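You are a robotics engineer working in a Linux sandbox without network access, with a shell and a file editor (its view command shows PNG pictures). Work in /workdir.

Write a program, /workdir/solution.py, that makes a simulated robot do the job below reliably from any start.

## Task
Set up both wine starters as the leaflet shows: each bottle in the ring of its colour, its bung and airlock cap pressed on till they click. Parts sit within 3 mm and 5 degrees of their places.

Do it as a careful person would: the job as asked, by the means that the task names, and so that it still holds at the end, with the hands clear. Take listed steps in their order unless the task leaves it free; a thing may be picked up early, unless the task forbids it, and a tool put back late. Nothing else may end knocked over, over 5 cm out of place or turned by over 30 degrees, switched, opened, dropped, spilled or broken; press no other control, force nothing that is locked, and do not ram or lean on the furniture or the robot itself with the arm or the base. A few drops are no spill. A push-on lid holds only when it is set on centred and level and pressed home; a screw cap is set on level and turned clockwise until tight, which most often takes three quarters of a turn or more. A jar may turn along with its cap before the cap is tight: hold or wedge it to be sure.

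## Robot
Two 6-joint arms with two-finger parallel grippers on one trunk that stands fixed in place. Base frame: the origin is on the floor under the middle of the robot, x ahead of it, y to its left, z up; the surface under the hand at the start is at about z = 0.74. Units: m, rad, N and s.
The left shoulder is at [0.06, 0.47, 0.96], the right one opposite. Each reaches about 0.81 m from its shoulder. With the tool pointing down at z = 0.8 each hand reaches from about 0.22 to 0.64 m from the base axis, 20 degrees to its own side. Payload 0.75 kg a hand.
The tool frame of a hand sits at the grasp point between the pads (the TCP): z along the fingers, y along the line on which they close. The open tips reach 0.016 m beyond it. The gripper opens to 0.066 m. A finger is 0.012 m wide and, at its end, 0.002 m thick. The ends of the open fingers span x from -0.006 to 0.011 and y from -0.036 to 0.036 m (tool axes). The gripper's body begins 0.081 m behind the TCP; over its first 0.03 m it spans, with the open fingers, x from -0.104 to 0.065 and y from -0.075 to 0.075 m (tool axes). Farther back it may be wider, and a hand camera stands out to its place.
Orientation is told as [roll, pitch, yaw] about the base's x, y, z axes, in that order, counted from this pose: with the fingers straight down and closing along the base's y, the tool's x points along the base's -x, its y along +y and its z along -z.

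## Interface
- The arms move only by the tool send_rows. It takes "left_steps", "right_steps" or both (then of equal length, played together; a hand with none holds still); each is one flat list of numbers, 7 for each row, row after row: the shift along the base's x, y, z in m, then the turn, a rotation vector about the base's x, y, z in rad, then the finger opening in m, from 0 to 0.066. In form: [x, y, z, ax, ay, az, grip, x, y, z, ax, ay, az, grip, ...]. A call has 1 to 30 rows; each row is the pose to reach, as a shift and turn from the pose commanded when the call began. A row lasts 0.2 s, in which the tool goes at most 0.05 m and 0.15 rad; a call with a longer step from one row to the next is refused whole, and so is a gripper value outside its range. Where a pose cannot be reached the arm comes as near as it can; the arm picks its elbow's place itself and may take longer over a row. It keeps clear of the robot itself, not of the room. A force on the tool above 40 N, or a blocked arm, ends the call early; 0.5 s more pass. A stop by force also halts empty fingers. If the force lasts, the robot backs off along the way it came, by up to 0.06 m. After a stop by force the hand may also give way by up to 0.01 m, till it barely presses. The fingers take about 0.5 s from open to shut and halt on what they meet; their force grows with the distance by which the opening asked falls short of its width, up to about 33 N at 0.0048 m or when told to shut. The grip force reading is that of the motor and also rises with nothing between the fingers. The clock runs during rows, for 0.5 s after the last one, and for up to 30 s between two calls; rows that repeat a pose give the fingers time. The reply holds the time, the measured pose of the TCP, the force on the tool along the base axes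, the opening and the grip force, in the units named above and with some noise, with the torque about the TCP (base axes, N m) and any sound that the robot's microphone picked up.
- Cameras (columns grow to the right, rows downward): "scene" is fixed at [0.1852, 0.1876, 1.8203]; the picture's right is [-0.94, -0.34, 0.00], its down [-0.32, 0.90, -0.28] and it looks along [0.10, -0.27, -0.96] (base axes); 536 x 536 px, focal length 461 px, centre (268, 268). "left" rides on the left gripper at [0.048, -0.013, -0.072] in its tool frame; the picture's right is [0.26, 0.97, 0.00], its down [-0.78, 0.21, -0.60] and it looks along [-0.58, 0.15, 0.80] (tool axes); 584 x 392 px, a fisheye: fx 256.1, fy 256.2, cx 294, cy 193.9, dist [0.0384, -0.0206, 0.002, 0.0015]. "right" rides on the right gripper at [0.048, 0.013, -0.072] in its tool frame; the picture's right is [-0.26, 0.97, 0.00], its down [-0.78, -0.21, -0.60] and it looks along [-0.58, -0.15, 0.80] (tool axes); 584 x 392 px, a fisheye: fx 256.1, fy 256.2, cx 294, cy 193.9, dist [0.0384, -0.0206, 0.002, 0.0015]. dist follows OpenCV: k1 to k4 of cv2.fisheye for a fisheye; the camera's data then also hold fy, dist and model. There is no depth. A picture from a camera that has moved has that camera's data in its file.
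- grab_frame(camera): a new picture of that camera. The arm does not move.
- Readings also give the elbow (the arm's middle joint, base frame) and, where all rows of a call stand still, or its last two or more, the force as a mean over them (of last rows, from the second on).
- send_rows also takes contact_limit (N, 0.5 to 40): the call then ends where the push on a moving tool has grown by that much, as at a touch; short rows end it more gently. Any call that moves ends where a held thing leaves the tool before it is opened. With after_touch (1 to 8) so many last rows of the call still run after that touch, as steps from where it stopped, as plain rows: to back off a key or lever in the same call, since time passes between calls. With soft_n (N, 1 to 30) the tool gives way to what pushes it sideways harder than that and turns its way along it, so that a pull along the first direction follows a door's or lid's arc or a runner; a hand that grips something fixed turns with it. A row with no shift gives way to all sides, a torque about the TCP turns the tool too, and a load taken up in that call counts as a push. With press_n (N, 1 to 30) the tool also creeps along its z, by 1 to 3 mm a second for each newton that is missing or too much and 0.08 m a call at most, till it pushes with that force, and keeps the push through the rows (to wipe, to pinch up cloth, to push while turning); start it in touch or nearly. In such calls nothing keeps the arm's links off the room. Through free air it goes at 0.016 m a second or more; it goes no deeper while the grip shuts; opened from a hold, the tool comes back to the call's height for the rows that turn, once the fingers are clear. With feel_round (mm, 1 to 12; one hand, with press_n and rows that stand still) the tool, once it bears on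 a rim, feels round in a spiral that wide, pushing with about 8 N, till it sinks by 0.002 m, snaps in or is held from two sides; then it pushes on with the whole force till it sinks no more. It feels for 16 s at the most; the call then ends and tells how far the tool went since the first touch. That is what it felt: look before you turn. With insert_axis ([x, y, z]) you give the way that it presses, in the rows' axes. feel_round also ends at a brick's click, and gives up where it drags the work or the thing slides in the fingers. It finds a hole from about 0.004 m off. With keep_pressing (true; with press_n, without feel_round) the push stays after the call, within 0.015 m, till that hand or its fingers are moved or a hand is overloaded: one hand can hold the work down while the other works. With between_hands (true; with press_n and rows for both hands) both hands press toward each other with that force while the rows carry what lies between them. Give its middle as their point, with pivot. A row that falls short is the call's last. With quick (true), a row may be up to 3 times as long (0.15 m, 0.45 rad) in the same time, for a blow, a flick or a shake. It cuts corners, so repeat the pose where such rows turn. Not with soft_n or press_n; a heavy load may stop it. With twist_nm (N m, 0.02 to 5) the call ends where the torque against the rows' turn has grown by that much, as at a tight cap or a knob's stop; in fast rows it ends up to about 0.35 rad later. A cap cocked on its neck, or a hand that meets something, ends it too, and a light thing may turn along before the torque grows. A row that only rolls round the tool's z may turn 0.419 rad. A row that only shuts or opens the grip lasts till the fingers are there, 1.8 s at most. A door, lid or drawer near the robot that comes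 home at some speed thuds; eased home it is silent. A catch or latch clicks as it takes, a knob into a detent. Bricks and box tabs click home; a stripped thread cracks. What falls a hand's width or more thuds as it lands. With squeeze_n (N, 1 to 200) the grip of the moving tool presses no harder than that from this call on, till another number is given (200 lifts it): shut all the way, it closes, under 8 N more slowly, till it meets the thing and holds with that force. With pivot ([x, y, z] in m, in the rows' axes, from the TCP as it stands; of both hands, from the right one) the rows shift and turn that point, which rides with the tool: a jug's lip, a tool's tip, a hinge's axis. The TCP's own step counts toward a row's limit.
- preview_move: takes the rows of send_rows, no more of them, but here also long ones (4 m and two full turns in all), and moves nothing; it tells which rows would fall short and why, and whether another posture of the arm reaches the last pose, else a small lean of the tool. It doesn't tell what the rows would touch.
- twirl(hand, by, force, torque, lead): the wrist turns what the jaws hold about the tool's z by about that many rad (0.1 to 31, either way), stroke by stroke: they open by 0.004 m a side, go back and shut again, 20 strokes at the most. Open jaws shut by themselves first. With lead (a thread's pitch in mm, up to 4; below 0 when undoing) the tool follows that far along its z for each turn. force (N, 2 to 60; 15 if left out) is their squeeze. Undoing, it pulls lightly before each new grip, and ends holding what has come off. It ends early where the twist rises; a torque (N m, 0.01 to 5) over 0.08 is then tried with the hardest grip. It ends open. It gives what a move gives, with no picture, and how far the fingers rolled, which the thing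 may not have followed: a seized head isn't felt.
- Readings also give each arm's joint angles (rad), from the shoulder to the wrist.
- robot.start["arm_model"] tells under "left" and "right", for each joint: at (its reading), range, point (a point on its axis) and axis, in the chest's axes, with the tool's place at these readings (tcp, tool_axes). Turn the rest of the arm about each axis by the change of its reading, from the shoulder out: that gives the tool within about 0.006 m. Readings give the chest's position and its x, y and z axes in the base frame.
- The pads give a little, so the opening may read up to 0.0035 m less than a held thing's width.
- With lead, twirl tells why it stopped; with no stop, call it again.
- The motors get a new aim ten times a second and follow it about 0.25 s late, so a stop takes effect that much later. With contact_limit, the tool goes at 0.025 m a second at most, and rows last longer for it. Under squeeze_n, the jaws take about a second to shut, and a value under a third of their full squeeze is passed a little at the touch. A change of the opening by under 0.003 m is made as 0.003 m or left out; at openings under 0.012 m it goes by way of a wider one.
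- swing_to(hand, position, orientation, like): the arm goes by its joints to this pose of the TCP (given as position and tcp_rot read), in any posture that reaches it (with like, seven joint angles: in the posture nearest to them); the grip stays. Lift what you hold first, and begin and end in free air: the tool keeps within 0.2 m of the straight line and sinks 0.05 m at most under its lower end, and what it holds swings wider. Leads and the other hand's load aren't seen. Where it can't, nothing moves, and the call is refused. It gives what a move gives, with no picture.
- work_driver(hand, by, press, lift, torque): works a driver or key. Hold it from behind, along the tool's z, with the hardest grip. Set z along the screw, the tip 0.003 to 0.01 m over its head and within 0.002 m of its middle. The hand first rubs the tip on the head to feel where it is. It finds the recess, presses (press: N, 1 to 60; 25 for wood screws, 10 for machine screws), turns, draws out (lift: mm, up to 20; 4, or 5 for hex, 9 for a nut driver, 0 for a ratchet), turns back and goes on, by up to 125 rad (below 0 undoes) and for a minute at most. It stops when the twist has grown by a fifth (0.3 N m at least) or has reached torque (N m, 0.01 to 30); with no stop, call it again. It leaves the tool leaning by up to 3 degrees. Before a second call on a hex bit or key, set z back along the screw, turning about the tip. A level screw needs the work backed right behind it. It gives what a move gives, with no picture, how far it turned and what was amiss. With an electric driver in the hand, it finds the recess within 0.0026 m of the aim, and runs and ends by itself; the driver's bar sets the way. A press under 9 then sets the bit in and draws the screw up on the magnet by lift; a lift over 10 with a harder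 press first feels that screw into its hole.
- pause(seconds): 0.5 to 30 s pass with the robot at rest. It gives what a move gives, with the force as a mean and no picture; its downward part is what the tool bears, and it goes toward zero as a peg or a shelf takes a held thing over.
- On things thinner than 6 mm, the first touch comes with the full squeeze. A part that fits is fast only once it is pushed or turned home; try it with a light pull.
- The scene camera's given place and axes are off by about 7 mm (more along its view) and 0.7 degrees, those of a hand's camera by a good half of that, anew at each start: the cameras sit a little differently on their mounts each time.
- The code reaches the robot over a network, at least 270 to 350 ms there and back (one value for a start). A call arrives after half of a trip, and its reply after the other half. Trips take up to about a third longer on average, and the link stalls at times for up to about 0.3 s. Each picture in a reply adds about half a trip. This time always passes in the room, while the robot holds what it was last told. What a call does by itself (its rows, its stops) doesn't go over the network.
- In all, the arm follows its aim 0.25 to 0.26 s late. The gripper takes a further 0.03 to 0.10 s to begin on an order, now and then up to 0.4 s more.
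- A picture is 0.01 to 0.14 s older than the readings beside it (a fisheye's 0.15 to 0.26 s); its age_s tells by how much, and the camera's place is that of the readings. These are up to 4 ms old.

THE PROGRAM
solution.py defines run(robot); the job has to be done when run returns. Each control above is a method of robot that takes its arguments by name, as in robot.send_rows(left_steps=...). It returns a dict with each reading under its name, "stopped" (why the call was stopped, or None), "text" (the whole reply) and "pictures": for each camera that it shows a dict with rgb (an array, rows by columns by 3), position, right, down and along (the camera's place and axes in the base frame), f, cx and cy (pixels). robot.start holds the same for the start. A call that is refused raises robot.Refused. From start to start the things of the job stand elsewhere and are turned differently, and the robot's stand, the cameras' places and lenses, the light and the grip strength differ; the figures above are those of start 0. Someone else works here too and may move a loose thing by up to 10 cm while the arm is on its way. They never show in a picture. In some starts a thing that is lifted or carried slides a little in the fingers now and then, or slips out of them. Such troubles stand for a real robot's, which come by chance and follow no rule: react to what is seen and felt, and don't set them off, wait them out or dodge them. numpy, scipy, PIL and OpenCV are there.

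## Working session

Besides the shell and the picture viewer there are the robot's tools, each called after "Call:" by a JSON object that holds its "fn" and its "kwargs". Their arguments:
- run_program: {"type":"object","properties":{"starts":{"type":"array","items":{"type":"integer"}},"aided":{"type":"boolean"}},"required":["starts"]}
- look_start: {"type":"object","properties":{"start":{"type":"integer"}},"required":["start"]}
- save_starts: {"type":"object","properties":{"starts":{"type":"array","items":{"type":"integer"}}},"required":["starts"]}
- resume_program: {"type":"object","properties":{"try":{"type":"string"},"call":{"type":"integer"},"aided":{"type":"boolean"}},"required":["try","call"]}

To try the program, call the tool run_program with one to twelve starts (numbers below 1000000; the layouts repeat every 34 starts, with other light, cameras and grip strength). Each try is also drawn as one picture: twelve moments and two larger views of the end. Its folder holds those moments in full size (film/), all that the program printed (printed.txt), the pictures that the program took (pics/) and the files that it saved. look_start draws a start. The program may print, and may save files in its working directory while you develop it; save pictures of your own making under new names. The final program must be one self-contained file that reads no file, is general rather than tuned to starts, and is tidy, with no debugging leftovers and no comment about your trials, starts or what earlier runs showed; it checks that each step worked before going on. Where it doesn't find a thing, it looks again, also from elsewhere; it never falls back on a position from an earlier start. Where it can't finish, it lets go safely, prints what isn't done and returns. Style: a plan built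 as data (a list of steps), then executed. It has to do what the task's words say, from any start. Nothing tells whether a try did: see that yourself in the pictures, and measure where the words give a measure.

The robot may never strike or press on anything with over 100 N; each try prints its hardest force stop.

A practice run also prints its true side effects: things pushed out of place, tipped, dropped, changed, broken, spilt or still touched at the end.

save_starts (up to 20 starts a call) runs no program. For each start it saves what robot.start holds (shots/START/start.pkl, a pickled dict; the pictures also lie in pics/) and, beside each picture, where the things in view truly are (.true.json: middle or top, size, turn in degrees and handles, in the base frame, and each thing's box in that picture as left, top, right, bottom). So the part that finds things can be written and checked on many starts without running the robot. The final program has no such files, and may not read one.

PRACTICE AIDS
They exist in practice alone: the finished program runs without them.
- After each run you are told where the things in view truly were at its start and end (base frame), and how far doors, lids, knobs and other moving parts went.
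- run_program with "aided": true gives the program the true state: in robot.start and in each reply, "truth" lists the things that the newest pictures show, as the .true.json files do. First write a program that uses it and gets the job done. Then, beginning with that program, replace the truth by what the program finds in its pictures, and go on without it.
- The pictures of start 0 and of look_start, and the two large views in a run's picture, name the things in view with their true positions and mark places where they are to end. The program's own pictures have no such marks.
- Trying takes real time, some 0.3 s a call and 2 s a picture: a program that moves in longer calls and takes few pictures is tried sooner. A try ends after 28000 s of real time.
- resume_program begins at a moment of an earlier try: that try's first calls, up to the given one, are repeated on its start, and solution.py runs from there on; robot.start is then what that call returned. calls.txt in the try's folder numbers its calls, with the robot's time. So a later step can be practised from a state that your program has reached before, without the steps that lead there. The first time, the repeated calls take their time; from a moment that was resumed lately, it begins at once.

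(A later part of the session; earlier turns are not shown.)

View /workdir/v/m.png

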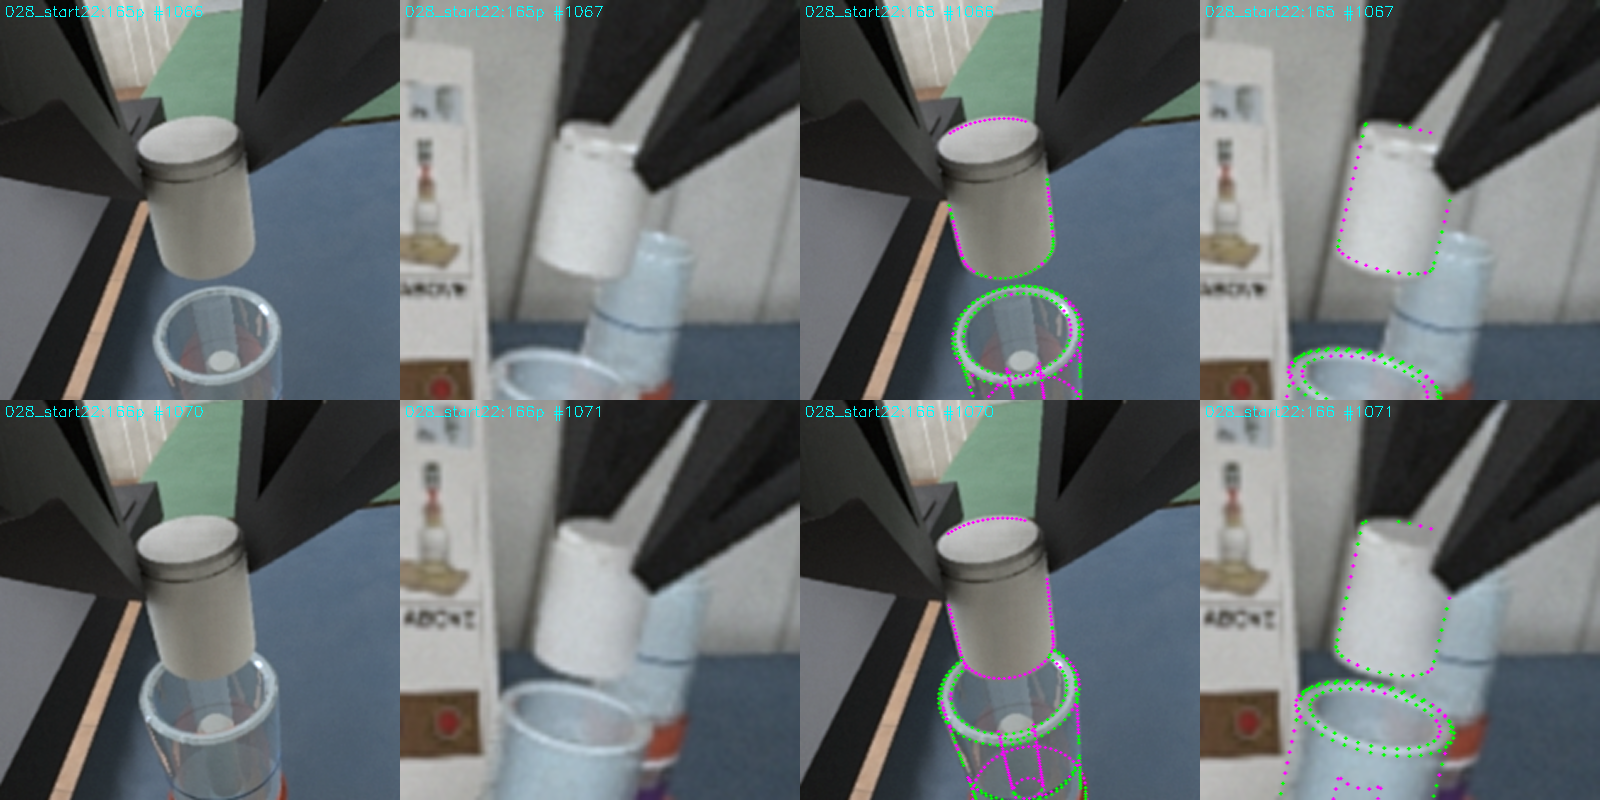

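```bash
cd /workdir; ls; wc -l src/*; cat build.sh; cat src/00_head.py src/10_shapes.py src/20_arm.py
```

```text
build.sh
dev
pics
runs
sab.sh
shots
solution.py
src
src_bak1
src_bak2
src_bak3
src_bak4
start0
tr.sh
v
  119 src/00_head.py
  177 src/10_shapes.py
  253 src/20_arm.py
  184 src/30_sight.py
  283 src/40_survey.py
  193 src/45_world.py
  232 src/50_space.py
  510 src/60_skills.py
   51 src/70_plan.py
 2002 total
#!/bin/sh
cd /workdir
if [ "$1" = final ]; then cat src/*.py > solution.py; else cat src/*.py dev/rec.py > solution.py; fi
python3 -c "import ast;ast.parse(open('/workdir/solution.py').read())" && wc -l solution.py
"""Set up two wine starters: bottle, bung, airlock, bell and cap in each ring of the board.

The hand cameras survey the table and calibrate the arms. Each part is then found by fitting its
outline, gripped, aligned over its seat while the other hand watches, put in and checked.
Lengths are in metres and angles in radians; poses are in the base frame unless said otherwise.
"""
import itertools
from collections import Counter
from dataclasses import dataclass, field, replace

import cv2
import numpy as np
from scipy import ndimage
from scipy.optimize import least_squares
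from scipy.spatial.distance import cdist
from scipy.spatial.transform import Rotation

MM = 0.001
DEG = np.pi / 180
UP = np.array([0.0, 0.0, 1.0])
TABLE, BOARD_TOP = 0.74, 0.754


class Trouble(Exception):
    """A step went wrong in a way that calls for a new look and another try."""


class Overload(Trouble):
    """The robot ended a move because of the force that it read."""


class Miss(Trouble):
    """A part was not brought into its seat; watching from another side may help."""


# ---------------------------------------------------------------- geometry

def norm(v):
    return np.linalg.norm(v, axis=-1)


def unit(v):
    v = np.asarray(v, float)
    return v / (norm(v)[..., None] + 1e-12)


def turn(rotvec):
    return Rotation.from_rotvec(rotvec).as_matrix()


def rotvec(matrix):
    return Rotation.from_matrix(matrix).as_rotvec()


def about_z(angle):
    c, s = np.cos(angle), np.sin(angle)
    return np.array([[c, -s, 0], [s, c, 0], [0, 0, 1]])


def about_y(angle):
    c, s = np.cos(angle), np.sin(angle)
    return np.array([[c, 0, s], [0, 1, 0], [-s, 0, c]])


def angle_between(a, b):
    return np.arctan2(norm(np.cross(a, b)), np.dot(a, b))


def turn_onto(a, b):
    """The smallest rotation that takes direction a to direction b."""
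    side = np.cross(a, b)
    if norm(side) < 1e-9:
        side = np.cross(a, [0.6, 0.8, 0.1])
    return turn(unit(side) * angle_between(a, b))


def bearing(v):
    return np.arctan2(v[1], v[0])


def level(v):
    """The horizontal part of a vector."""
    return v * np.array([1.0, 1.0, 0.0])


def grid(*axes):
    """All combinations of the values, one per row."""
    return np.stack(np.meshgrid(*axes, indexing="ij"), -1).reshape(-1, len(axes))


@dataclass(frozen=True, eq=False)
class Pose:
    """A position and a rotation; the @ operator chains poses or carries points."""
    p: np.ndarray
    R: np.ndarray = field(default_factory=lambda: np.eye(3))

    def __matmul__(self, other):
        if isinstance(other, Pose):
            return Pose(self.p + self.R @ other.p, self.R @ other.R)
        return np.asarray(other) @ self.R.T + self.p

    @property
    def axis(self):
        return self.R[:, 2]

    def inverse(self):
        return Pose(-self.R.T @ self.p, self.R.T)

    def shifted(self, shift):
        return Pose(self.p + shift, self.R)

    def turned(self, rotation, pivot):
        return Pose(pivot + rotation @ (self.p - pivot), rotation @ self.R)

    def nudged(self, change):
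        """Shifted by the first three numbers and turned by the last three, in its own axes."""
        return self @ Pose(np.asarray(change[:3]), turn(change[3:]))


# ---------------------------------------------------------------- shapes

@dataclass(frozen=True)
class Drum:
    """A cylinder round a thing's axis, in millimetres. Its form says which edges show: the
    outline of a solid, the near side of a sleeve, both circles of a face, and none of glass."""
    bottom: float
    top: float
    radius: float
    colour: str = ""
    form: str = "solid"
    bore: float = 0.0


def bottle_shape(wine, band):
    return (Drum(5, 95, 30.1, wine), Drum(130, 147, 19.1, band, "sleeve"),
            Drum(156.5, 156.5, 19.9, "white", "face", 14.7), Drum(0, 105, 34, form="glass"),
            Drum(105, 120, 28, form="glass"), Drum(120, 156, 20.5, form="glass"))


SHAPES = {
    "purple ring": (Drum(0, 18, 43.4, "purple", bore=36),),
    "yellow ring": (Drum(0, 18, 43.4, "yellow", bore=36),),
    "plum bottle": bottle_shape("plum", "purple"),
    "apple bottle": bottle_shape("apple", "yellow"),
    "bung": (Drum(0, 2, 12.2, "red"), Drum(2, 16, 13.6, "red"), Drum(16, 29, 18.8, "red"),
             Drum(29, 29, 5, "dark", "face")),
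    "airlock": (Drum(0, 23, 3.8, "pale"), Drum(23, 78, 17.2, "pale", bore=14.9),
                Drum(46.8, 48.3, 17.3, "dark", "sleeve"), Drum(27, 61, 5, "dark", "sleeve"),
                Drum(77, 77, 18.1, "white", "face", 14.9)),
    "bell": (Drum(0.8, 29.1, 11, "pale"),),
    "cap": (Drum(0, 12, 21.5, "red"),),
}


@dataclass(eq=False)
class Thing:
    """A round thing; its pose is that of the middle of its foot, with z along its axis."""
    name: str
    pose: Pose

    @property
    def drums(self):
        return SHAPES[self.name]

    @property
    def height(self):
        return max(drum.top for drum in self.drums) * MM

    @property
    def radius(self):
        return max(drum.radius for drum in self.drums) * MM

    @property
    def middle(self):
        return self.pose @ [0, 0, self.height / 2]

    @property
    def lies(self):
        return abs(self.pose.axis[2]) < 0.85

    def end_for_end(self):
        return self.pose @ Pose(self.height * UP, about_y(np.pi))

    @property
    def surface(self):
        """Points on its surface, in its own frame."""
        return MM * np.array([(drum.radius * np.cos(angle), drum.radius * np.sin(angle), height)
                              for drum in self.drums if drum.form in ("solid", "glass")
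                              for height in np.linspace(drum.bottom, drum.top, int((drum.top - drum.bottom) / 30) + 2)
                              for angle in np.arange(0, 360, 40) * DEG])

    def distance(self, points):
        """How far points are from its surface."""
        local = self.pose.inverse() @ points / MM
        radius, height = norm(local[..., :2]), local[..., 2]
        gaps = [(radius - drum.radius, np.maximum(drum.bottom - height, height - drum.top))
                for drum in self.drums]
        return MM * np.min([np.where((a > 0) & (b > 0), np.hypot(a, b), np.maximum(a, b))
                            for a, b in gaps], axis=0)

    def pierced(self, points, eye, behind=False):
        """Whether it stands between points and the eye or, if that is asked too, behind them."""
        start = self.pose.inverse() @ points / MM
        way = self.pose.inverse() @ eye / MM - start + 1e-9
        closest = -(start * way)[:, :2].sum(1) / (way * way)[:, :2].sum(1)
        hit = np.zeros(len(points), bool)
        for drum in self.drums:
            if drum.form != "face" and not (drum.form == "glass" and behind):
                ends = (np.array([[drum.bottom], [drum.top]]) - start[:, 2]) / way[:, 2]
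                first, last = np.maximum(ends.min(0), -9 if behind else 0), np.minimum(ends.max(0), 1)
                at = np.array([np.clip(closest, first, last), first, last])
                radii = norm(start[:, :2] + at[..., None] * way[:, :2])
                hit |= (first < last) & (radii[0] < drum.radius) & (radii[1:].max(0) > drum.bore)
        return hit

    def lines(self, view):
        """Its edges in a view as (colour, points, directions along them, directions outward)."""
        eye = self.pose.inverse() @ view.pose.p / MM
        spacing = max(norm(view.pose.p - self.middle) / MM * 3 / view.focal[0], 1.0)
        for drum in self.drums:
            for points, along, outward in drum_edges(drum, eye, spacing):
                points, keep = self.pose @ (points * MM), slice(None)
                along, outward = along @ self.pose.R.T, outward @ self.pose.R.T
                if drum.form == "solid":
                    keep = ~self.pierced(points + 0.04 * MM * outward, view.pose.p, behind=True)
                yield drum.colour, points[keep], along[keep], outward[keep]


def drum_edges(drum, eye, spacing):
    """The circles and flanks of a drum that may show from the eye, in the drum's own frame."""
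    if drum.form == "glass" or (drum.form == "face" and eye[2] < drum.top + 0.15 * norm(eye[:2])):
        return
    ends = [(drum.top, 1)] + [(drum.bottom, -1)] * (drum.form != "face")
    for (height, end), (radius, side) in itertools.product(ends, [(drum.radius, 1), (drum.bore, -1)]):
        if radius:
            angles = np.linspace(0, 2 * np.pi, int(max(2 * np.pi * radius / spacing, 12)), False)
            out = np.column_stack([np.cos(angles), np.sin(angles), 0 * angles])
            if drum.form == "sleeve":
                out = out[out @ eye > radius + 0.15 * norm(eye[:2])]
            outward = side * out * (drum.form != "sleeve") + end * UP * (drum.form != "face")
            yield radius * out + height * UP, np.cross(UP, out), outward
    heights = np.arange(drum.bottom + spacing / 2, drum.top - spacing / 4, spacing)
    if len(heights) > 1 and norm(eye[:2]) > 1.05 * drum.radius:
        for side in (-1, 1):
            out = about_z(bearing(eye) + side * np.arccos(drum.radius / norm(eye[:2])))[:, 0]
            ones = np.ones((len(heights), 1))
            yield drum.radius * out + heights[:, None] * UP, ones * UP, ones * out


@dataclass(eq=False)
class Block:
    """A convex obstacle, given by the planes of its faces (outward normal, distance)."""
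    pose: Pose
    faces: np.ndarray

    def distance(self, points):
        return ((self.pose.inverse() @ points) @ self.faces[:, :3].T - self.faces[:, 3]).max(-1)

    def pierced(self, points, eye):
        start = (self.pose.inverse() @ points) @ self.faces[:, :3].T - self.faces[:, 3]
        rate = (self.pose.inverse() @ eye) @ self.faces[:, :3].T - self.faces[:, 3] - start + 1e-12
        crossing = -start / rate
        return np.where(rate < 0, crossing, 0).max(1).clip(0) < np.where(rate > 0, crossing, 1).min(1).clip(None, 1)


def box_faces(length, width, height):
    return np.column_stack([np.vstack([np.eye(3), -np.eye(3)]),
                            [length / 2, width / 2, height, length / 2, width / 2, 0]])


def finger_blocks(tool, gap):
    """The two fingers of a hand as wedges, a little larger than they are."""
    return [Block(tool, np.array([[0, 0, 1, 17.5 * MM], [0, 0, -1, 0.11], [0, -side, 0, -gap / 2 + 0.7 * MM],
                                  [0, side, 0.45, gap / 2 + 11 * MM], [1, 0, 0.27, 13.5 * MM],
                                  [-1, 0, 0.38, 9 * MM]]))
            for side in (-1, 1)]


@dataclass(eq=False)
class Fingers:
    """The edges of a hand's fingers that its own camera sees against the background."""
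    pose: Pose
    # From, to and outward in the tool frame, with y counted from the pad; millimetres.
    EDGES = (((9.0, 3.5, 13.2), (14.14, 14.17, -12), (2, 1, 1), 12),
             ((5.55, 0.03, 16), (0.4, 0.01, 16), (0, -1, 1), 6),
             ((-2.19, 0.24, 13.54), (-15.96, 4.03, -25), (-2, -1, 0), 14))

    def lines(self, view):
        for (start, end, outward, count), side in itertools.product(self.EDGES, (-1, 1)):
            mirror = np.array([1, side, 1])
            points = (np.linspace(start, end, count) * MM + [0, view.gap / 2, 0]) * mirror
            along, outward = (np.tile(self.pose.R @ (v * mirror), (count, 1))
                              for v in (unit(np.subtract(end, start)), unit(outward)))
            yield "dark", self.pose @ points, along, outward


# ---------------------------------------------------------------- arms

FINGERS_DOWN = np.diag([-1.0, 1.0, -1.0])
UPPER_ARM, ELBOW_BEND, FOREARM, HAND = np.hypot(0.3, 0.06), np.arctan2(0.06, 0.3), 0.3, 0.1997
JOINT_SIGNS = {"left": np.array([-1, 1, 1, -1, 1, -1]), "right": np.ones(6)}
# The joints are kept clear of their ends and of the stretched elbow and wrist.
JOINTS_LOW = np.array([-2.6, -1.6, 0.56, -2.8, 0.3, -2.85])
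JOINTS_HIGH = np.array([2.6, 1.15, 2.85, 2.8, 2.12, 2.85])
FRICTION = np.array([4.3, 3.7, 5.2, 2.0, 1.6, 2.0]) * 1e-3  # the lag of a joint behind its aim
LOAD_FRICTION = np.array([0, 1.5, 0.5, 0, 0, 0]) * 1e-3  # further lag per N m
SOFTNESS = np.array([4.3, 4.3, 3.6, 13.0, 13.0, 40.0]) * 1e-3  # rad per N m
LINK_WEIGHTS = (5.0, 4.5, 2.0, 0.7)  # N at the elbow, the wrist, the pads and the hand's back
# What the readings miss: the offsets of the six joints, then the flex of three links in rad per N m.
ERRORS_USUAL = np.array([0, 0, 0, 0, 0, 0, 1.2e-3, 2e-3, 3e-3])
ERRORS_SPREAD = np.array([1.7 * DEG] * 6 + [1e-3, 1.5e-3, 3e-3])
OPEN = 0.066
PAD = np.array([3, 0, 10]) * MM  # the point between the pads where parts are held


def tool_axes(yaw, pitch):
    """Fingers down, swung forward by the pitch and then turned by the yaw."""
    return about_z(yaw) @ about_y(-pitch) @ FINGERS_DOWN


class Arm:
    """One arm with its hand camera. Joint angles are as the motors read them, poses are true."""

    def __init__(self, robot, side):
        self.robot, self.side = robot, side
        start = robot.start
        self.shoulder = np.round(start["chest position"], 3) + start["arm_model"][side]["point"][1]
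        self.errors = ERRORS_USUAL
        self.bias = np.zeros(6)
        self.opening, self.payload = OPEN, 0.0
        self.held = None  # the part in the hand, with its pose in the tool frame
        self.balance = np.ones(3, np.float32)  # the gains that take out the camera's colour cast
        self.read(start)
        self.aim = self.q + self.droop(self.q)
        self.mount = self.chain(self.q)[0].inverse() @ camera_pose(start["pictures"][side])

    def chain(self, q):
        """The tool pose, the joint axes and a point on each axis, for exact joint angles."""
        waist = about_z(q[0])
        elbow = self.shoulder + UPPER_ARM * waist @ about_y(q[1] + ELBOW_BEND)[:, 2]
        forearm = waist @ about_y(q[1] + q[2])
        wrist = elbow + FOREARM * forearm[:, 2]
        rolled = forearm @ about_z(q[3])
        hand = rolled @ about_y(q[4]) @ about_z(q[5])
        axes = np.array([UP, waist[:, 1], waist[:, 1], forearm[:, 2], rolled[:, 1], hand[:, 2]])
        points = np.array([self.shoulder, self.shoulder, elbow, wrist, wrist, wrist])
        return Pose(wrist + HAND * hand[:, 2], hand), axes, points

    def jacobian(self, q, point=None):
        tool, axes, points = self.chain(q)
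        return np.hstack([np.cross(axes, (tool.p if point is None else point) - points), axes]).T

    def gravity(self, q, payload=0.0):
        """The torque of the arm's and a payload's weight on each joint."""
        tool, axes, points = self.chain(q)
        places = np.array([points[2], points[3], tool @ PAD, tool @ [-0.1, 0, -0.1]])
        weights = np.tile(np.add(LINK_WEIGHTS, [0, 0, payload, 0]), (6, 1))
        weights[2:, 0] = 0
        arms = weights @ places - weights.sum(1)[:, None] * points
        return arms[:, 0] * axes[:, 1] - arms[:, 1] * axes[:, 0]

    def droop(self, q):
        """What has to be added to a joint's aim for it to stand at q."""
        return self.bias - SOFTNESS * self.gravity(q, self.payload)

    def lag(self, q):
        return FRICTION + LOAD_FRICTION * np.abs(self.gravity(q, self.payload))

    def deviation(self, q, errors=None):
        """By how much the true joint angles differ from their readings."""
        errors = self.errors if errors is None else errors
        return errors[:6] + self.gravity(q) * [0, errors[6], errors[7], errors[8], errors[8], 0]

    def pose(self, q=None, errors=None):
        q = self.q if q is None else q
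        return self.chain(q + self.deviation(q, errors))[0]

    def solve(self, pose, margin=0.0):
        """The joint readings for a tool pose, or None where the arm cannot take it well."""
        wrist = pose.p - HAND * pose.axis - self.shoulder
        cosine = (wrist @ wrist - UPPER_ARM ** 2 - FOREARM ** 2) / (2 * UPPER_ARM * FOREARM)
        if abs(cosine) > 1:
            return None
        bend, waist = np.arccos(cosine), bearing(wrist)
        lean = np.arctan2(np.hypot(wrist[0], wrist[1]), wrist[2]) - ELBOW_BEND
        lean -= np.arctan2(FOREARM * np.sin(bend), UPPER_ARM + FOREARM * cosine)
        rest = (about_z(waist) @ about_y(lean + bend + ELBOW_BEND)).T @ pose.R
        q = np.array([waist, lean, bend + ELBOW_BEND, bearing(rest[:, 2]),
                      np.arccos(np.clip(rest[2, 2], -1, 1)), np.arctan2(rest[2, 1], -rest[2, 0])])
        q -= self.deviation(q)
        return q if np.all((q > JOINTS_LOW + margin) & (q < JOINTS_HIGH - margin)) else None

    @property
    def carried(self):
        """The held part where it is now."""
        return Thing(self.held.name, self.pose() @ self.held.pose)

    def heading(self, point):
        return bearing(point - self.shoulder)

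    def read(self, reply):
        """Take in a reply. The coarse joint readings are refined by the finer pose reading."""
        q = np.delete(reply[self.side + "_joint angles"], 2) * JOINT_SIGNS[self.side]
        tool = self.chain(q)[0]
        axes = Rotation.from_euler("xyz", reply[self.side + "_tcp_rot"]).as_matrix() @ FINGERS_DOWN
        miss = np.r_[reply[self.side + "_position"] - tool.p, rotvec(axes @ tool.R.T)]
        self.q = q + self.joint_step(q, miss, [0.1 * MM] * 3 + [1.5e-3] * 3, 0.55e-3)
        self.gap = reply[self.side + "_finger_gap"]
        self.force = np.array(reply[self.side + "_force"])

    def joint_step(self, q, miss, miss_spread, joint_spread, point=None):
        """The joint motion that best makes up for a miss in position and rotation."""
        jacobian = self.jacobian(q, point)
        weighted = jacobian.T / np.square(miss_spread)
        stiffness = np.eye(6) / np.square(joint_spread)
        return np.linalg.solve(weighted @ jacobian + stiffness, weighted @ miss)

    def rows(self, aims):
        start = self.chain(self.aim)[0]
        poses = [self.chain(aim)[0] for aim in aims]
        return [float(value) for pose in poses
                for value in (*(pose.p - start.p), *rotvec(pose.R @ start.R.T), self.opening)]

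    def send(self, aims, **options):
        """Play joint aims, one per row."""
        for first in range(0, len(aims), 30):
            batch = aims[first:first + 30]
            reply = self.robot.send_rows(**{self.side + "_steps": self.rows(batch)}, **options)
            self.robot.take_in(reply)
            self.aim = batch[-1]
            if reply["stopped"] or any("out of reach" in key for key in reply):
                self.aim = self.q
                self.swing(self.q)
                kind = Overload if "force" in str(reply["stopped"]) else Trouble
                raise kind(f"the {self.side} arm was {reply['stopped'] or 'out of reach'}")

    def follow(self, path, speed=1.0):
        """Run through closely spaced joint positions. Friction alone can set off the force stop
        of a stretched arm, so after one such stop the rest is tried more slowly."""
        try:
            self.sweep(path, speed)
        except Overload:
            self.sweep(path[norm(np.array(path) - self.q).argmin():], speed / 2)

    def sweep(self, path, speed):
        """Play a path smoothly, with the aims ahead of friction and droop."""
        path = np.array([self.q, *path])
        poses = [self.chain(q)[0] for q in path]
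        lengths = [max(norm(b.p - a.p) / 0.03, norm(rotvec(b.R @ a.R.T)) / 0.09, step / 0.12, 1e-6)
                   for a, b, step in zip(poses, poses[1:], np.abs(np.diff(path, axis=0)).max(1))]
        marks = np.r_[0, np.cumsum(lengths)] / speed
        count = int(marks[-1] + 3)
        pace = np.minimum(np.minimum(np.arange(count), np.arange(count)[::-1]) + 0.6, 2.6)
        stops = np.cumsum(pace) / pace.sum() * marks[-1]
        aims, way, last = [], np.zeros(6), self.q
        for q in np.array([np.interp(stops, marks, joint) for joint in path.T]).T:
            moving = np.abs(q - last) > 1e-3
            way, last = np.where(moving, np.sign(q - last), way), np.where(moving, q, last)
            aims.append(q + self.droop(q) + way * self.lag(q))
        self.send(aims + aims[-1:])
        self.bias = self.bias + 0.3 * np.clip(path[-1] - self.q, -0.015, 0.015) * np.abs(way)

    def line(self, start, goal):
        """Joint positions along a straight move of the tool, or None if it cannot be made."""
        twist = rotvec(goal.R @ start.R.T)
        count = int(max(norm(goal.p - start.p) / 0.015, norm(twist) / 0.08) + 1)
        path = [self.solve(Pose(start.p + share * (goal.p - start.p), turn(share * twist) @ start.R))
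                for share in np.arange(1, count + 1) / count]
        if any(q is None for q in path) or (count > 1 and np.abs(np.diff(path, axis=0)).max() > 0.6):
            return None
        return path

    def glide(self, goal, speed=0.4):
        path = self.line(self.pose(), goal)
        if path is None:
            raise Trouble(f"the {self.side} arm cannot make a move")
        self.follow(path, speed)

    def miss(self, goal, point):
        """The shift of a point of the tool, and the turn, that are left to reach a pose."""
        pose = self.pose()
        return np.r_[goal @ point - pose @ point, rotvec(goal.R @ pose.R.T)]

    def step(self, goal, point):
        """Make one small move toward a pose and learn from how it came out."""
        spread = [0.15 * MM, 0.15 * MM, 0.4 * MM] + [5e-3] * 3
        change = self.joint_step(self.q, self.miss(goal, point), spread, 4e-3, self.pose() @ point)
        before, wanted = self.q, self.q + change
        lead = np.sign(change) * (np.abs(change) > 0.6e-3) * self.lag(wanted)
        self.ramp(wanted + self.droop(wanted) + lead)
        stuck = (self.q - before) * change < 0.3 * change ** 2
        self.bias = self.bias + 0.35 * (wanted - self.q) + 0.15 * stuck * lead

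    def settle(self, goal, point, tolerance, tries=8):
        """Edge a point of the tool to its goal; in height, thrice the tolerance will do."""
        for _ in range(tries):
            miss = self.miss(goal, point)
            if norm(miss[:3] * [1, 1, 1 / 3]) < tolerance and norm(miss[3:]) < 1.6 * DEG:
                break
            self.step(goal, point)

    def ramp(self, aim):
        count = int(np.abs(aim - self.aim).max() / 0.03) + 1
        self.send([*np.linspace(self.aim, aim, count + 1)[1:], aim])

    def bear(self, payload):
        """Stay in place with another load; a negative one is a push downward."""
        self.payload = payload
        self.ramp(self.q + self.droop(self.q))

    def grip(self, opening, squeeze=200):
        self.opening = opening
        self.send([self.aim] * 3, squeeze_n=squeeze)

    def swing(self, q):
        """Go by the joints to an absolute position, which also renews the commanded pose."""
        aim = q + self.droop(q)
        pose = self.chain(aim)[0]
        self.robot.take_in(self.robot.swing_to(
            hand=self.side, position=pose.p.tolist(),
            orientation=Rotation.from_matrix(pose.R @ FINGERS_DOWN).as_euler("xyz").tolist(),
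            like=np.insert(aim * JOINT_SIGNS[self.side], 2, 0).tolist()))
        self.aim = aim


class Robot:
    """The robot's controls together with its two arms, which are kept up to date."""

    def __init__(self, controls):
        self.controls, self.clicks = controls, 0
        self.arms = [Arm(self, side) for side in ("left", "right")]

    def __getattr__(self, name):
        return getattr(self.controls, name)

    def take_in(self, reply):
        self.clicks += any(sound in str(reply.get("heard")) for sound in ("click", "snap"))
        for arm in self.arms:
            arm.read(reply)

    def other(self, arm):
        return self.arms[arm is self.arms[0]]

    def look(self, *arms):
        """Let the arms come to rest, then take a picture with each."""
        self.take_in(self.pause(seconds=0.5))
        return [View(self.grab_frame(camera=arm.side)["pictures"][arm.side], arm) for arm in arms]
```

```bash
cd /workdir; cat src/30_sight.py src/40_survey.py
```

```text
# ---------------------------------------------------------------- pictures

TABLE_COLOUR = np.array([0.27, 0.33, 0.39], np.float32)
# The mix of red, green and blue that is higher on a thing than beside it; any change for pale ones.
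CHANNELS = {"red": (1.2, -1.3, 0), "purple": (1.2, -2.9, 1.5), "yellow": (0.1, 1.1, -1.2), "pale": (0, 0, 0),
            "white": (0.2, 0.2, 0.6), "dark": (-0.6, -0.3, -0.1), "plum": (1.3, -1.9, -0.1), "apple": (0.6, 0.6, -1.2)}
CLEAR_EDGE = 0.06  # contrast from which an edge counts in full


def camera_pose(picture):
    axes = np.column_stack([picture["right"], picture["down"], picture["along"]])
    return Pose(np.array(picture["position"], float), Rotation.from_matrix(axes).as_matrix())


class View:
    """A picture from a hand camera, with the camera's pose and the fingers that hide part of it."""

    def __init__(self, picture, arm):
        self.arm, self.q, self.gap = arm, arm.q.copy(), arm.gap
        self.focal = np.array([picture["f"], picture["fy"]])
        self.centre = np.array([picture["cx"], picture["cy"]])
        self.lens = np.r_[picture["dist"][::-1], 1]
        self.rgb = cv2.GaussianBlur(np.asarray(picture["rgb"], np.float32) / 255, (0, 0), 0.7)
        self.hands = [(each, each.q.copy(), each.gap) for each in arm.robot.arms]
        self.place()

    def place(self):
        """Reckon the pose from the arm's present calibration."""
        self.pose = self.arm.pose(self.q) @ self.arm.mount
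        self.fingers = [block for arm, q, gap in self.hands for block in finger_blocks(arm.pose(q), gap)]

    def project(self, points):
        local = (points - self.pose.p) @ self.pose.R
        aside = np.hypot(local[..., 0], local[..., 1]) + 1e-12
        angle = np.minimum(np.arctan2(aside, local[..., 2]), 1.3)
        scale = angle * np.polyval(self.lens, angle ** 2) / aside
        return self.centre + self.focal * local[..., :2] * scale[..., None]

    def rays(self, pixels):
        offset = (pixels - self.centre) / self.focal
        angle = bent = norm(offset)
        for _ in range(6):
            angle = bent / np.polyval(self.lens, angle ** 2)
        return np.column_stack([unit(offset) * np.sin(angle)[:, None], np.cos(angle)]) @ self.pose.R.T

    def covers(self, pixels, border=4):
        rows = pixels[..., 1]
        return (norm(pixels - self.centre) < 278 - border) & (rows > border) & (rows < len(self.rgb) - border)

    def sees(self, points, others=()):
        seen = self.covers(self.project(points))
        for other in (*self.fingers, *others):
            seen[seen] = ~other.pierced(points[seen], self.pose.p)
        return seen

    def colours(self, pixels):
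        return sample(self.rgb, pixels) * self.arm.balance


def sample(image, pixels):
    """Values of an image at a two-dimensional array of pixel positions."""
    return cv2.remap(image, pixels.astype(np.float32), None, cv2.INTER_LINEAR, borderMode=cv2.BORDER_REPLICATE)


class Outline:
    """The points of a thing's edges that a view should show, and what the picture has there."""

    def __init__(self, thing, view, others=()):
        lines = list(thing.lines(view))
        self.points, along, outward = (np.vstack([line[i] for line in lines]) for i in (1, 2, 3))
        self.mix = np.repeat([CHANNELS[line[0]] for line in lines], [len(line[1]) for line in lines], 0)
        sight = unit(self.points - view.pose.p)
        others = [other for other in others if other is not thing and in_line(other, thing, view)]
        seen = view.sees(self.points - 0.5 * MM * sight, others) & (norm(np.cross(along, sight)) > 0.15)
        self.points, self.mix, self.thing, self.view = self.points[seen], self.mix[seen], thing, view
        self.pixels = view.project(self.points)
        self.slopes = np.stack([view.project(self.points + step) - self.pixels for step in 1e-5 * np.eye(3)], -1) / 1e-5
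        self.normals = unit(np.einsum("nij,nj->ni", self.slopes, along[seen]))[:, ::-1] * [1, -1]
        self.normals *= np.sign(np.einsum("ni,nij,nj->n", self.normals, self.slopes, outward[seen]))[:, None]

    def __len__(self):
        return len(self.points)

    def contrast(self, pixels, width):
        """How strongly the colour falls off outward at pixels (trials by points)."""
        step = self.view.colours(pixels - width * self.normals) - self.view.colours(pixels + width * self.normals)
        return np.where(self.mix.any(1), (step * self.mix).sum(-1), norm(step) * 0.6)

    def edges(self, reach):
        """The way in pixels from each point to the best edge within reach, and that edge's weight."""
        steps = np.arange(-reach - 0.5, reach + 0.6, 0.5)
        contrast = self.contrast(self.pixels + steps[:, None, None] * self.normals, 1.0)
        before, here, after = contrast[:-2], contrast[1:-1], contrast[2:]
        merit = here * (here >= before) * (here > after) * np.exp(-0.5 * (steps[1:-1, None] / reach) ** 2)
        best = merit.argmax(0), np.arange(len(self))
        before, here, after = before[best], here[best], after[best]
        ways = steps[1:-1][best[0]] + 0.25 * (before - after) / np.minimum(before - 2 * here + after, -1e-6)
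        weights = np.clip(1.5 * here / CLEAR_EDGE - 0.5, 0, 1) * (merit[best] > 0)
        return np.where(weights > 0, ways, 0), weights

    def gradient(self):
        """How far each point moves along its normal for each of the six numbers of a motion."""
        shift = np.einsum("ni,nij->nj", self.normals, self.slopes)
        return np.hstack([shift, np.cross(self.points, shift)])


def outlines(things, views, others):
    every = (Outline(thing, view, others) for thing, view in itertools.product(things, views))
    return [outline for outline in every if len(outline) > 5]


def in_line(other, thing, view):
    """Whether another thing is near enough to the line of sight to hide something of a thing."""
    way = thing.middle - view.pose.p
    nearest = view.pose.p + np.clip((other.middle - view.pose.p) @ way / (way @ way), 0, 1) * way
    return norm(nearest - other.middle) < sum(each.height / 2 + each.radius for each in (other, thing))


# ---------------------------------------------------------------- fitting outlines to pictures

def freedom(shifts, turns=(0, 0, 0), pivot=(0, 0, 0), axes=np.eye(3)):
    """Possible motions as columns of likely size: shifts along the axes and turns about them.
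    A motion is a shift and a small turn, which takes a point p to p + shift + turn x p."""
    columns = [np.r_[size * axis, 0, 0, 0] for size, axis in zip(shifts, axes.T) if size]
    columns += [size * np.r_[np.cross(pivot, axis), axis] for size, axis in zip(turns, axes.T) if size]
    return np.array(columns).T


def shifting(shifts):
    """The freedom to make the shifts that are given as columns."""
    return np.pad(shifts, [(0, 3), (0, 0)])


def move(bodies, motion):
    for body in bodies:
        body.pose = Pose(body.pose.p + motion[:3] + np.cross(motion[3:], body.pose.p), turn(motion[3:]) @ body.pose.R)


def search(things, motions, views, others=(), inertia=0.0):
    """The motion that brings things near their places in the pictures, by ever finer random trials.
    With inertia they stay unless that share of their outline more is matched elsewhere."""
    random, best = np.random.default_rng(0), np.zeros((1, motions.shape[1]))
    shown = outlines(things, views, others)
    for size, width, count in ((1.3, 3.0, 700), (0.55, 2.5, 300), (0.25, 2.0, 200), (0.12, 1.5, 150)):
        steps = size * random.uniform(0.3, 1.7, (count, 1)) * random.standard_normal((count, best.shape[1]))
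        trials = np.vstack([best, best[np.arange(count) % len(best)] + steps])
        shifts, turns = np.split((trials @ motions.T)[:, None], 2, axis=2)
        score = inertia * sum(map(len, shown)) * np.exp(-4 * norm(trials) ** 2) - 0.5 * norm(trials) ** 2
        for outline in shown:
            pixels = outline.view.project(outline.points + shifts + np.cross(turns, outline.points))
            score += np.tanh(outline.contrast(pixels, width) / (2.5 * CLEAR_EDGE)).sum(1)
        best = trials[np.argsort(-score)[:8]]
    return motions @ best[0]


def fit(free, views, others=(), reaches=(4, 3, 2, 1.5, 1.5)):
    """Move groups of things or views, each within its freedom, till the outlines lie on edges."""
    things = dict.fromkeys(body for group, _ in free for body in group if body not in views)
    counts = np.cumsum([motions.shape[1] for _, motions in free])
    state = np.zeros(counts[-1])
    for reach in reaches:
        stiffness, pull = np.eye(len(state)), -state
        for outline in outlines(things, views, others):
            ways, weights = outline.edges(reach)
            weights = weights / (1 + (2.5 * ways / reach) ** 2) / 0.8 ** 2
            slopes = outline.gradient() @ np.hstack(
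                [motions * ((outline.thing in group) - (outline.view in group)) for group, motions in free])
            # Blur lets a whole outline grow or shrink a little, which says nothing of its place.
            weighted = slopes.T * weights
            weighted -= np.outer(weighted.sum(1), weights) / (weights.sum() + 1 / 0.35 ** 2)
            stiffness, pull = stiffness + weighted @ slopes, pull + weighted @ ways
        step = np.linalg.solve(stiffness, pull)
        state += step
        for (group, motions), share in zip(free, np.split(step, counts)):
            move(group, motions @ share)


def support(thing, views, others=()):
    """The share of a thing's outline that lies on edges; little where little of it is in view."""
    found = [outline.edges(1.5) for outline in outlines([thing], views, others)]
    count = sum(len(ways) for ways, _ in found)
    return sum(weights @ (np.abs(ways) < 1.1) for ways, weights in found) / max(count, 24)


# ---------------------------------------------------------------- calibration

def balance_colours(arm, views):
    """Set the camera's gains so that the table has its usual colour."""
    spots = grid(np.arange(0.24, 0.62, 0.01), np.arange(-0.45, 0.45, 0.01), [TABLE])
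    colours = np.vstack([sample(view.rgb, view.project(spots)[None])[0][view.sees(spots)] for view in views])
    tint = colours[:, 2] / (colours[:, 0] + 0.01)
    arm.balance = TABLE_COLOUR / np.median(colours[tint > np.median(tint)], axis=0)


def calibrate_mount(arm, views):
    """Find how the camera sits on the hand from where it sees the fingers."""
    fingers = Fingers(Pose(np.zeros(3)))
    for view in views:
        view.pose, view.fingers = arm.mount, []
    motions = freedom([4 * MM, 4 * MM, 5.5 * MM], [0.3 * DEG] * 3, arm.mount.p, arm.mount.R)
    move([fingers], search([fingers], motions[:, :3], views))
    fit([([fingers], motions)], views)
    share = support(fingers, views)
    arm.mount = fingers.pose.inverse() @ arm.mount
    for view in views:
        view.place()
    if share < 0.6:
        raise Trouble(f"the {arm.side} camera does not show its fingers")


def calibrate_arms(arms, views, sightings):
    """Fit the arms' errors and the things' places on the table to sightings, which are triples
    of a view, a thing and the direction to its middle in the camera's axes."""
    things = list(dict.fromkeys(thing for _, thing, _ in sightings))
    view_of, thing_of = np.array([(views.index(view), things.index(thing)) for view, thing, _ in sightings]).T
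    directions = np.array([sighting[2] for sighting in sightings])
    middles = np.array([thing.middle for thing in things])

    def unpack(values):
        errors = ERRORS_USUAL + ERRORS_SPREAD * values[:18].reshape(2, 9)
        return dict(zip(arms, errors)), np.pad(values[18:].reshape(-1, 2), [(0, 0), (0, 1)]) * 0.03

    def misses(values, outlier):
        errors, shifts = unpack(values)
        cameras = [view.arm.pose(view.q, errors[view.arm]) @ view.arm.mount for view in views]
        places, axes = np.array([c.p for c in cameras])[view_of], np.array([c.R for c in cameras])[view_of]
        miss = unit((middles + shifts)[thing_of] - places) - np.einsum("nij,nj->ni", axes, directions)
        miss /= (1 + (norm(miss)[:, None] / outlier) ** 2) ** 0.4
        return np.r_[miss.ravel() / (0.25 * DEG), values]

    values = np.r_[np.ravel([(arm.errors - ERRORS_USUAL) / ERRORS_SPREAD for arm in arms]), np.zeros(2 * len(things))]
    for outlier in (3 * DEG, 0.6 * DEG):
        values = least_squares(misses, values, args=(outlier,), ftol=1e-4).x
    errors, shifts = unpack(values)
    for arm in arms:
        arm.errors = errors[arm]
    for thing, shift in zip(things, shifts):
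        thing.pose = thing.pose.shifted(shift)
    for view in views:
        view.place()
    return things


def sighting(view, thing, middle):
    return view, thing, unit(view.pose.inverse() @ middle)


# ---------------------------------------------------------------- finding things

CELL = 3 * MM
MAP_X, MAP_Y = np.arange(0.14, 0.9, CELL), np.arange(-0.62, 0.66, CELL)
# Red less green and green less blue, as shares of the brightness, and the brightness; their spreads.
# The brightness of pale parts is counted against their surroundings, so that shade does not hide them.
LOOKS = {
    "table": ((-0.16, -0.16, 0.36), (0.08, 0.08, 0.17)),
    "purple": ((0.28, -0.42, 0.3), (0.15, 0.22, 0.3)),
    "yellow": ((0.24, 0.75, 0.47), (0.15, 0.25, 0.35)),
    "plum bottle": ((0.15, -0.06, 0.3), (0.11, 0.12, 0.25)),
    "apple bottle": ((0.23, 0.44, 0.45), (0.12, 0.17, 0.3)),
    "bung": ((0.73, 0.18, 0.35), (0.2, 0.12, 0.3)),
    "cap": ((1.17, 0.06, 0.3), (0.28, 0.14, 0.3)),
    "airlock": ((-0.13, -0.07, 1.8), (0.09, 0.09, 0.5)),
    "bell": ((-0.03, -0.02, 1.8), (0.09, 0.1, 0.5)),
    "paper": ((0, 0.01, 0.78), (0.08, 0.1, 0.35)),
    "block": ((0.16, 0.2, 0.5), (0.07, 0.08, 0.2)),
}
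BANDS = {"plum bottle": "purple", "apple bottle": "yellow"}
SHOWS_AT = {"bung": [0.02], "cap": [0.009], "bell": [0.016], "airlock": [0.05, 0.018]}  # heights over the table
# How a part lies on its side: its tilt in degrees and the height of its middle in millimetres.
LYING = {"plum bottle": (92, 31), "apple bottle": (92, 31), "bung": (68, 17), "airlock": (90, 18),
         "bell": (90, 11), "cap": (90, 21.5)}
LEAST_SUPPORT = {"plum bottle": 0.35, "apple bottle": 0.35, "airlock": 0.39, "bell": 0.56}
CERTAIN = 1.4  # a thing that shows so well needs no further search
LEAFLET_WIDTH, LEAFLET_DEPTH, LEAFLET_HEIGHT = 0.42, 0.193, 0.265


def likeness(rgb, look):
    """How much colours resemble a look, from 0 to 1."""
    red, green, blue = np.moveaxis(rgb, -1, 0)
    light = (red + green + blue) / 3
    features = [(red - green) / (light + 0.04), (green - blue) / (light + 0.04), light]
    if look in ("airlock", "bell"):
        around = cv2.medianBlur(np.uint8(light.clip(0.1, 1) * 255), 35) / 255
        features[2] = np.minimum(light / around, LOOKS[look][0][2])
    distance = sum(((value - usual) / spread) ** 2 for value, usual, spread in zip(features, *LOOKS[look]))
    return 1 / (1 + distance ** 3)


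class TableMap:
    """Level layers above the table that tell in what share of the views a place has some look."""

    def __init__(self, views):
        self.views, self.layers = views, {}
        pixels = grid(np.arange(0, 392, 4), np.arange(0, 584, 4))[:, ::-1]
        self.clear = [view.sees(view.pose.p + 0.3 * view.rays(pixels)).reshape(98, 146).astype(np.float32)
                      for view in views]

    def singly(self, look, height):
        """For each view, the layer's likeness to a look, and where the view shows the layer."""
        if height not in self.layers:
            spots = grid(MAP_X, MAP_Y, [TABLE + height]).reshape(len(MAP_X), len(MAP_Y), 3).astype(np.float32)
            pixels = [view.project(spots) for view in self.views]
            self.layers = {height: [(view.colours(at), (sample(clear, at / 4) > 0.9) & view.covers(at))
                                    for view, clear, at in zip(self.views, self.clear, pixels)]}
        return [(likeness(colours, look) * shown, shown) for colours, shown in self.layers[height]]

    def layer(self, look, height):
        total, count = np.sum(self.singly(look, height), axis=0)
        return total / (count + 0.7)


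def averaged(layer, inside, reach):
    """The mean of a layer over a region round each place; inside tells which offsets it holds."""
    offsets = np.arange(-round(reach / CELL), round(reach / CELL) + 1) * CELL
    kernel = inside(*np.meshgrid(offsets, offsets, indexing="ij")).astype(np.float32)
    return cv2.filter2D(layer, -1, kernel / kernel.sum(), borderType=cv2.BORDER_CONSTANT)


def over_disc(layer, outer, inner=0.0):
    return averaged(layer, lambda x, y: (np.hypot(x, y) <= outer) & (np.hypot(x, y) >= inner), outer)


def over_strip(layer, heading, ahead, aside):
    """The mean over offsets that lie in one range ahead and in another to either side."""
    def inside(x, y):
        forward, across = x * np.cos(heading) + y * np.sin(heading), np.abs(y * np.cos(heading) - x * np.sin(heading))
        return (forward >= ahead[0]) & (forward <= ahead[1]) & (across >= aside[0]) & (across <= aside[1])
    return averaged(layer, inside, np.hypot(np.abs(ahead).max(), aside[1]))


def summits(score, least, count=1):
    """The best places of a map, on the table."""
    rows, columns = np.nonzero((score == ndimage.maximum_filter(score, 9)) & (score > least))
    order = np.argsort(-score[rows, columns])[:count]
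    return [np.array([MAP_X[row], MAP_Y[column], TABLE]) for row, column in zip(rows[order], columns[order])]


def ring_score(layer):
    return over_disc(layer, 0.044, 0.036) - over_disc(layer, 0.027) - over_disc(layer, 0.062, 0.053)


def best_turned(score, headings, least):
    """The pose on the table where a score, which is a map for each heading, is highest."""
    heading = max(headings, key=lambda heading: score(heading).max())
    return [Pose(place, about_z(heading)) for place in summits(score(heading), least)]


def find_furniture(table):
    """The leaflet, by the foot of its face, and the drilled block."""
    bare, paper, wood = table.layer("table", 0), table.layer("paper", 0), table.layer("block", 0.026)
    half, slope = LEAFLET_WIDTH / 2, unit([LEAFLET_HEIGHT, 0, LEAFLET_DEPTH / 2])
    tent = np.array([[-slope[0], 0, slope[2], 0], [*slope, LEAFLET_DEPTH * slope[0]],
                     [0, 1, 0, half], [0, -1, 0, half], [0, 0, 1, LEAFLET_HEIGHT]])

    def leaflet_score(heading):
        face = over_strip(paper, heading, (0.003, 0.02), (0, half))
        before = over_strip(bare, heading, (-0.02, -0.003), (0, half))
        beside = over_strip(paper, heading, (0, 0.02), (half + 0.005, half + 0.04))
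        return face * before * (1 - beside) ** 2

    def block_score(heading):
        return over_strip(wood, heading, (-0.028, 0.028), (0, 0.06))

    leaflets = best_turned(leaflet_score, np.arange(-76, 77, 2) * DEG, 0.2)
    blocks = best_turned(block_score, np.arange(0, 180, 6) * DEG, 0.3)
    return [Block(pose, tent) for pose in leaflets] + [Block(pose, box_faces(0.056, 0.12, 0.028)) for pose in blocks]


def candidates(name, table):
    """Where a thing of that name may be, the likeliest first: each a list of poses over one place."""
    if name.endswith("ring"):
        places = summits(ring_score(table.layer(name.split()[0], 0.027)), 0.15, 2)
        return [[Pose(place)] for place in places]
    if name in BANDS:
        score = over_disc(table.layer(name, 0.06), 0.024) * over_disc(table.layer(BANDS[name], 0.138), 0.02)
        wine, band = table.layer(name, 0.04), table.layer(BANDS[name], 0.04)

        def lying_score(heading):
            return over_strip(wine, heading, (-0.068, 0.012), (0, 0.022)) * over_strip(band, heading, (0.052, 0.068), (0, 0.016))

        return ([[Pose(place)] for place in summits(score, 0.02, 3)]
                + [[lying_pose(name, pose.p, bearing(pose.R[:, 0]))]
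                   for pose in best_turned(lying_score, np.arange(0, 360, 10) * DEG, 0.02)])
    radius, places = Thing(name, None).radius, []
    on_bare = 0.3 + over_disc(table.layer("table", 0), 0.04, 0.025)
    for layer in (table.layer(name, height) for height in SHOWS_AT[name]):
        score = over_disc(layer, 0.8 * radius) - over_disc(layer, 2.2 * radius, 1.6 * radius)
        places += summits(score * on_bare, 0.1, 6)
    return [resting_poses(name, place) for place in places]


def lying_pose(name, place, heading):
    tilt, height = LYING[name]
    axes = about_z(heading) @ about_y(tilt * DEG)
    return Pose(place + height * MM * UP - Thing(name, None).height / 2 * axes[:, 2], axes)


def resting_poses(name, place, step=30 * DEG):
    """A part with its middle over a place: upright, on its head, then lying in all directions."""
    upright = Thing(name, Pose(place))
    return [upright.pose, upright.end_for_end(), *(lying_pose(name, place, heading) for heading in np.arange(0, 6.2, step))]


def on_table(thing, spread):
    """The freedom of a thing that rests on the table."""
    if not thing.lies:
        return freedom([spread, spread, 1 * MM], [0.7 * DEG, 0.7 * DEG, 0], thing.pose.p)
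    return freedom([spread, spread, spread / 2], [0, 6 * DEG, 12 * DEG], thing.middle, about_z(bearing(thing.pose.axis)))


def nearest_views(place, views, hiding=(), count=5):
    views = [view for view in views if view.sees(place[None] + 0.02 * UP, hiding)[0]]
    return sorted(views, key=lambda view: norm(view.pose.p - place))[:count]


def showing(thing, views, others):
    """How well a thing shows where it is taken to be; from 1 on it counts as seen."""
    return support(thing, views, others) / LEAST_SUPPORT.get(thing.name, 0.5)


def locate(thing, motions, views, others):
    """Fit a thing to the views and tell how well it shows in them."""
    move([thing], search([thing], motions, views, others))
    fit([([thing], motions)], views, others)
    return showing(thing, views, others)


def identify(name, poses, freedom_of, views, others):
    """How well a thing of that name shows near one of some poses, and the thing as it fits best."""
    best = -1, None
    for pose in poses:
        thing = Thing(name, pose)
        shown = locate(thing, freedom_of(thing), views, others)
        if shown > best[0] + 0.1:
            best = shown, thing
        if shown > CERTAIN:
            break
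    return best


def calibrate(arms, views):
    """Calibrate both arms and cameras: roughly by the rings, then by the red parts as well."""
    for arm in arms:
        own = [view for view in views if view.arm is arm]
        balance_colours(arm, own)
        calibrate_mount(arm, own)
    table, sightings = TableMap(views), []
    for colour in BANDS.values():
        found = [(view, place) for view, (layer, _) in zip(views, table.singly(colour, 0.027))
                 for place in summits(ring_score(layer), 0.42)]
        if len(found) < 3:
            raise Trouble(f"the {colour} ring is not to be seen")
        middle = np.median([place for _, place in found], axis=0)
        ring = Thing(colour + " ring", Pose(middle + (BOARD_TOP - TABLE) * UP))
        sightings += [sighting(view, ring, place + 0.025 * UP) for view, place in found]
    marks = calibrate_arms(arms, views, sightings)
    table, sightings = TableMap(views), []
    marks += [Thing(name, poses[0]) for name in ("bung", "cap") for poses in candidates(name, table)[:2]]
    for view, mark in itertools.product(views, marks):
        copy = replace(mark)
        if view.sees(mark.middle[None])[0] and locate(copy, freedom([4 * MM, 4 * MM, 0]), [view], ()) > CERTAIN:
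            sightings.append(sighting(view, mark, copy.middle))
    if len(sightings) < 16:
        raise Trouble("too little is to be seen to calibrate the arms")
    calibrate_arms(arms, views, sightings)
```

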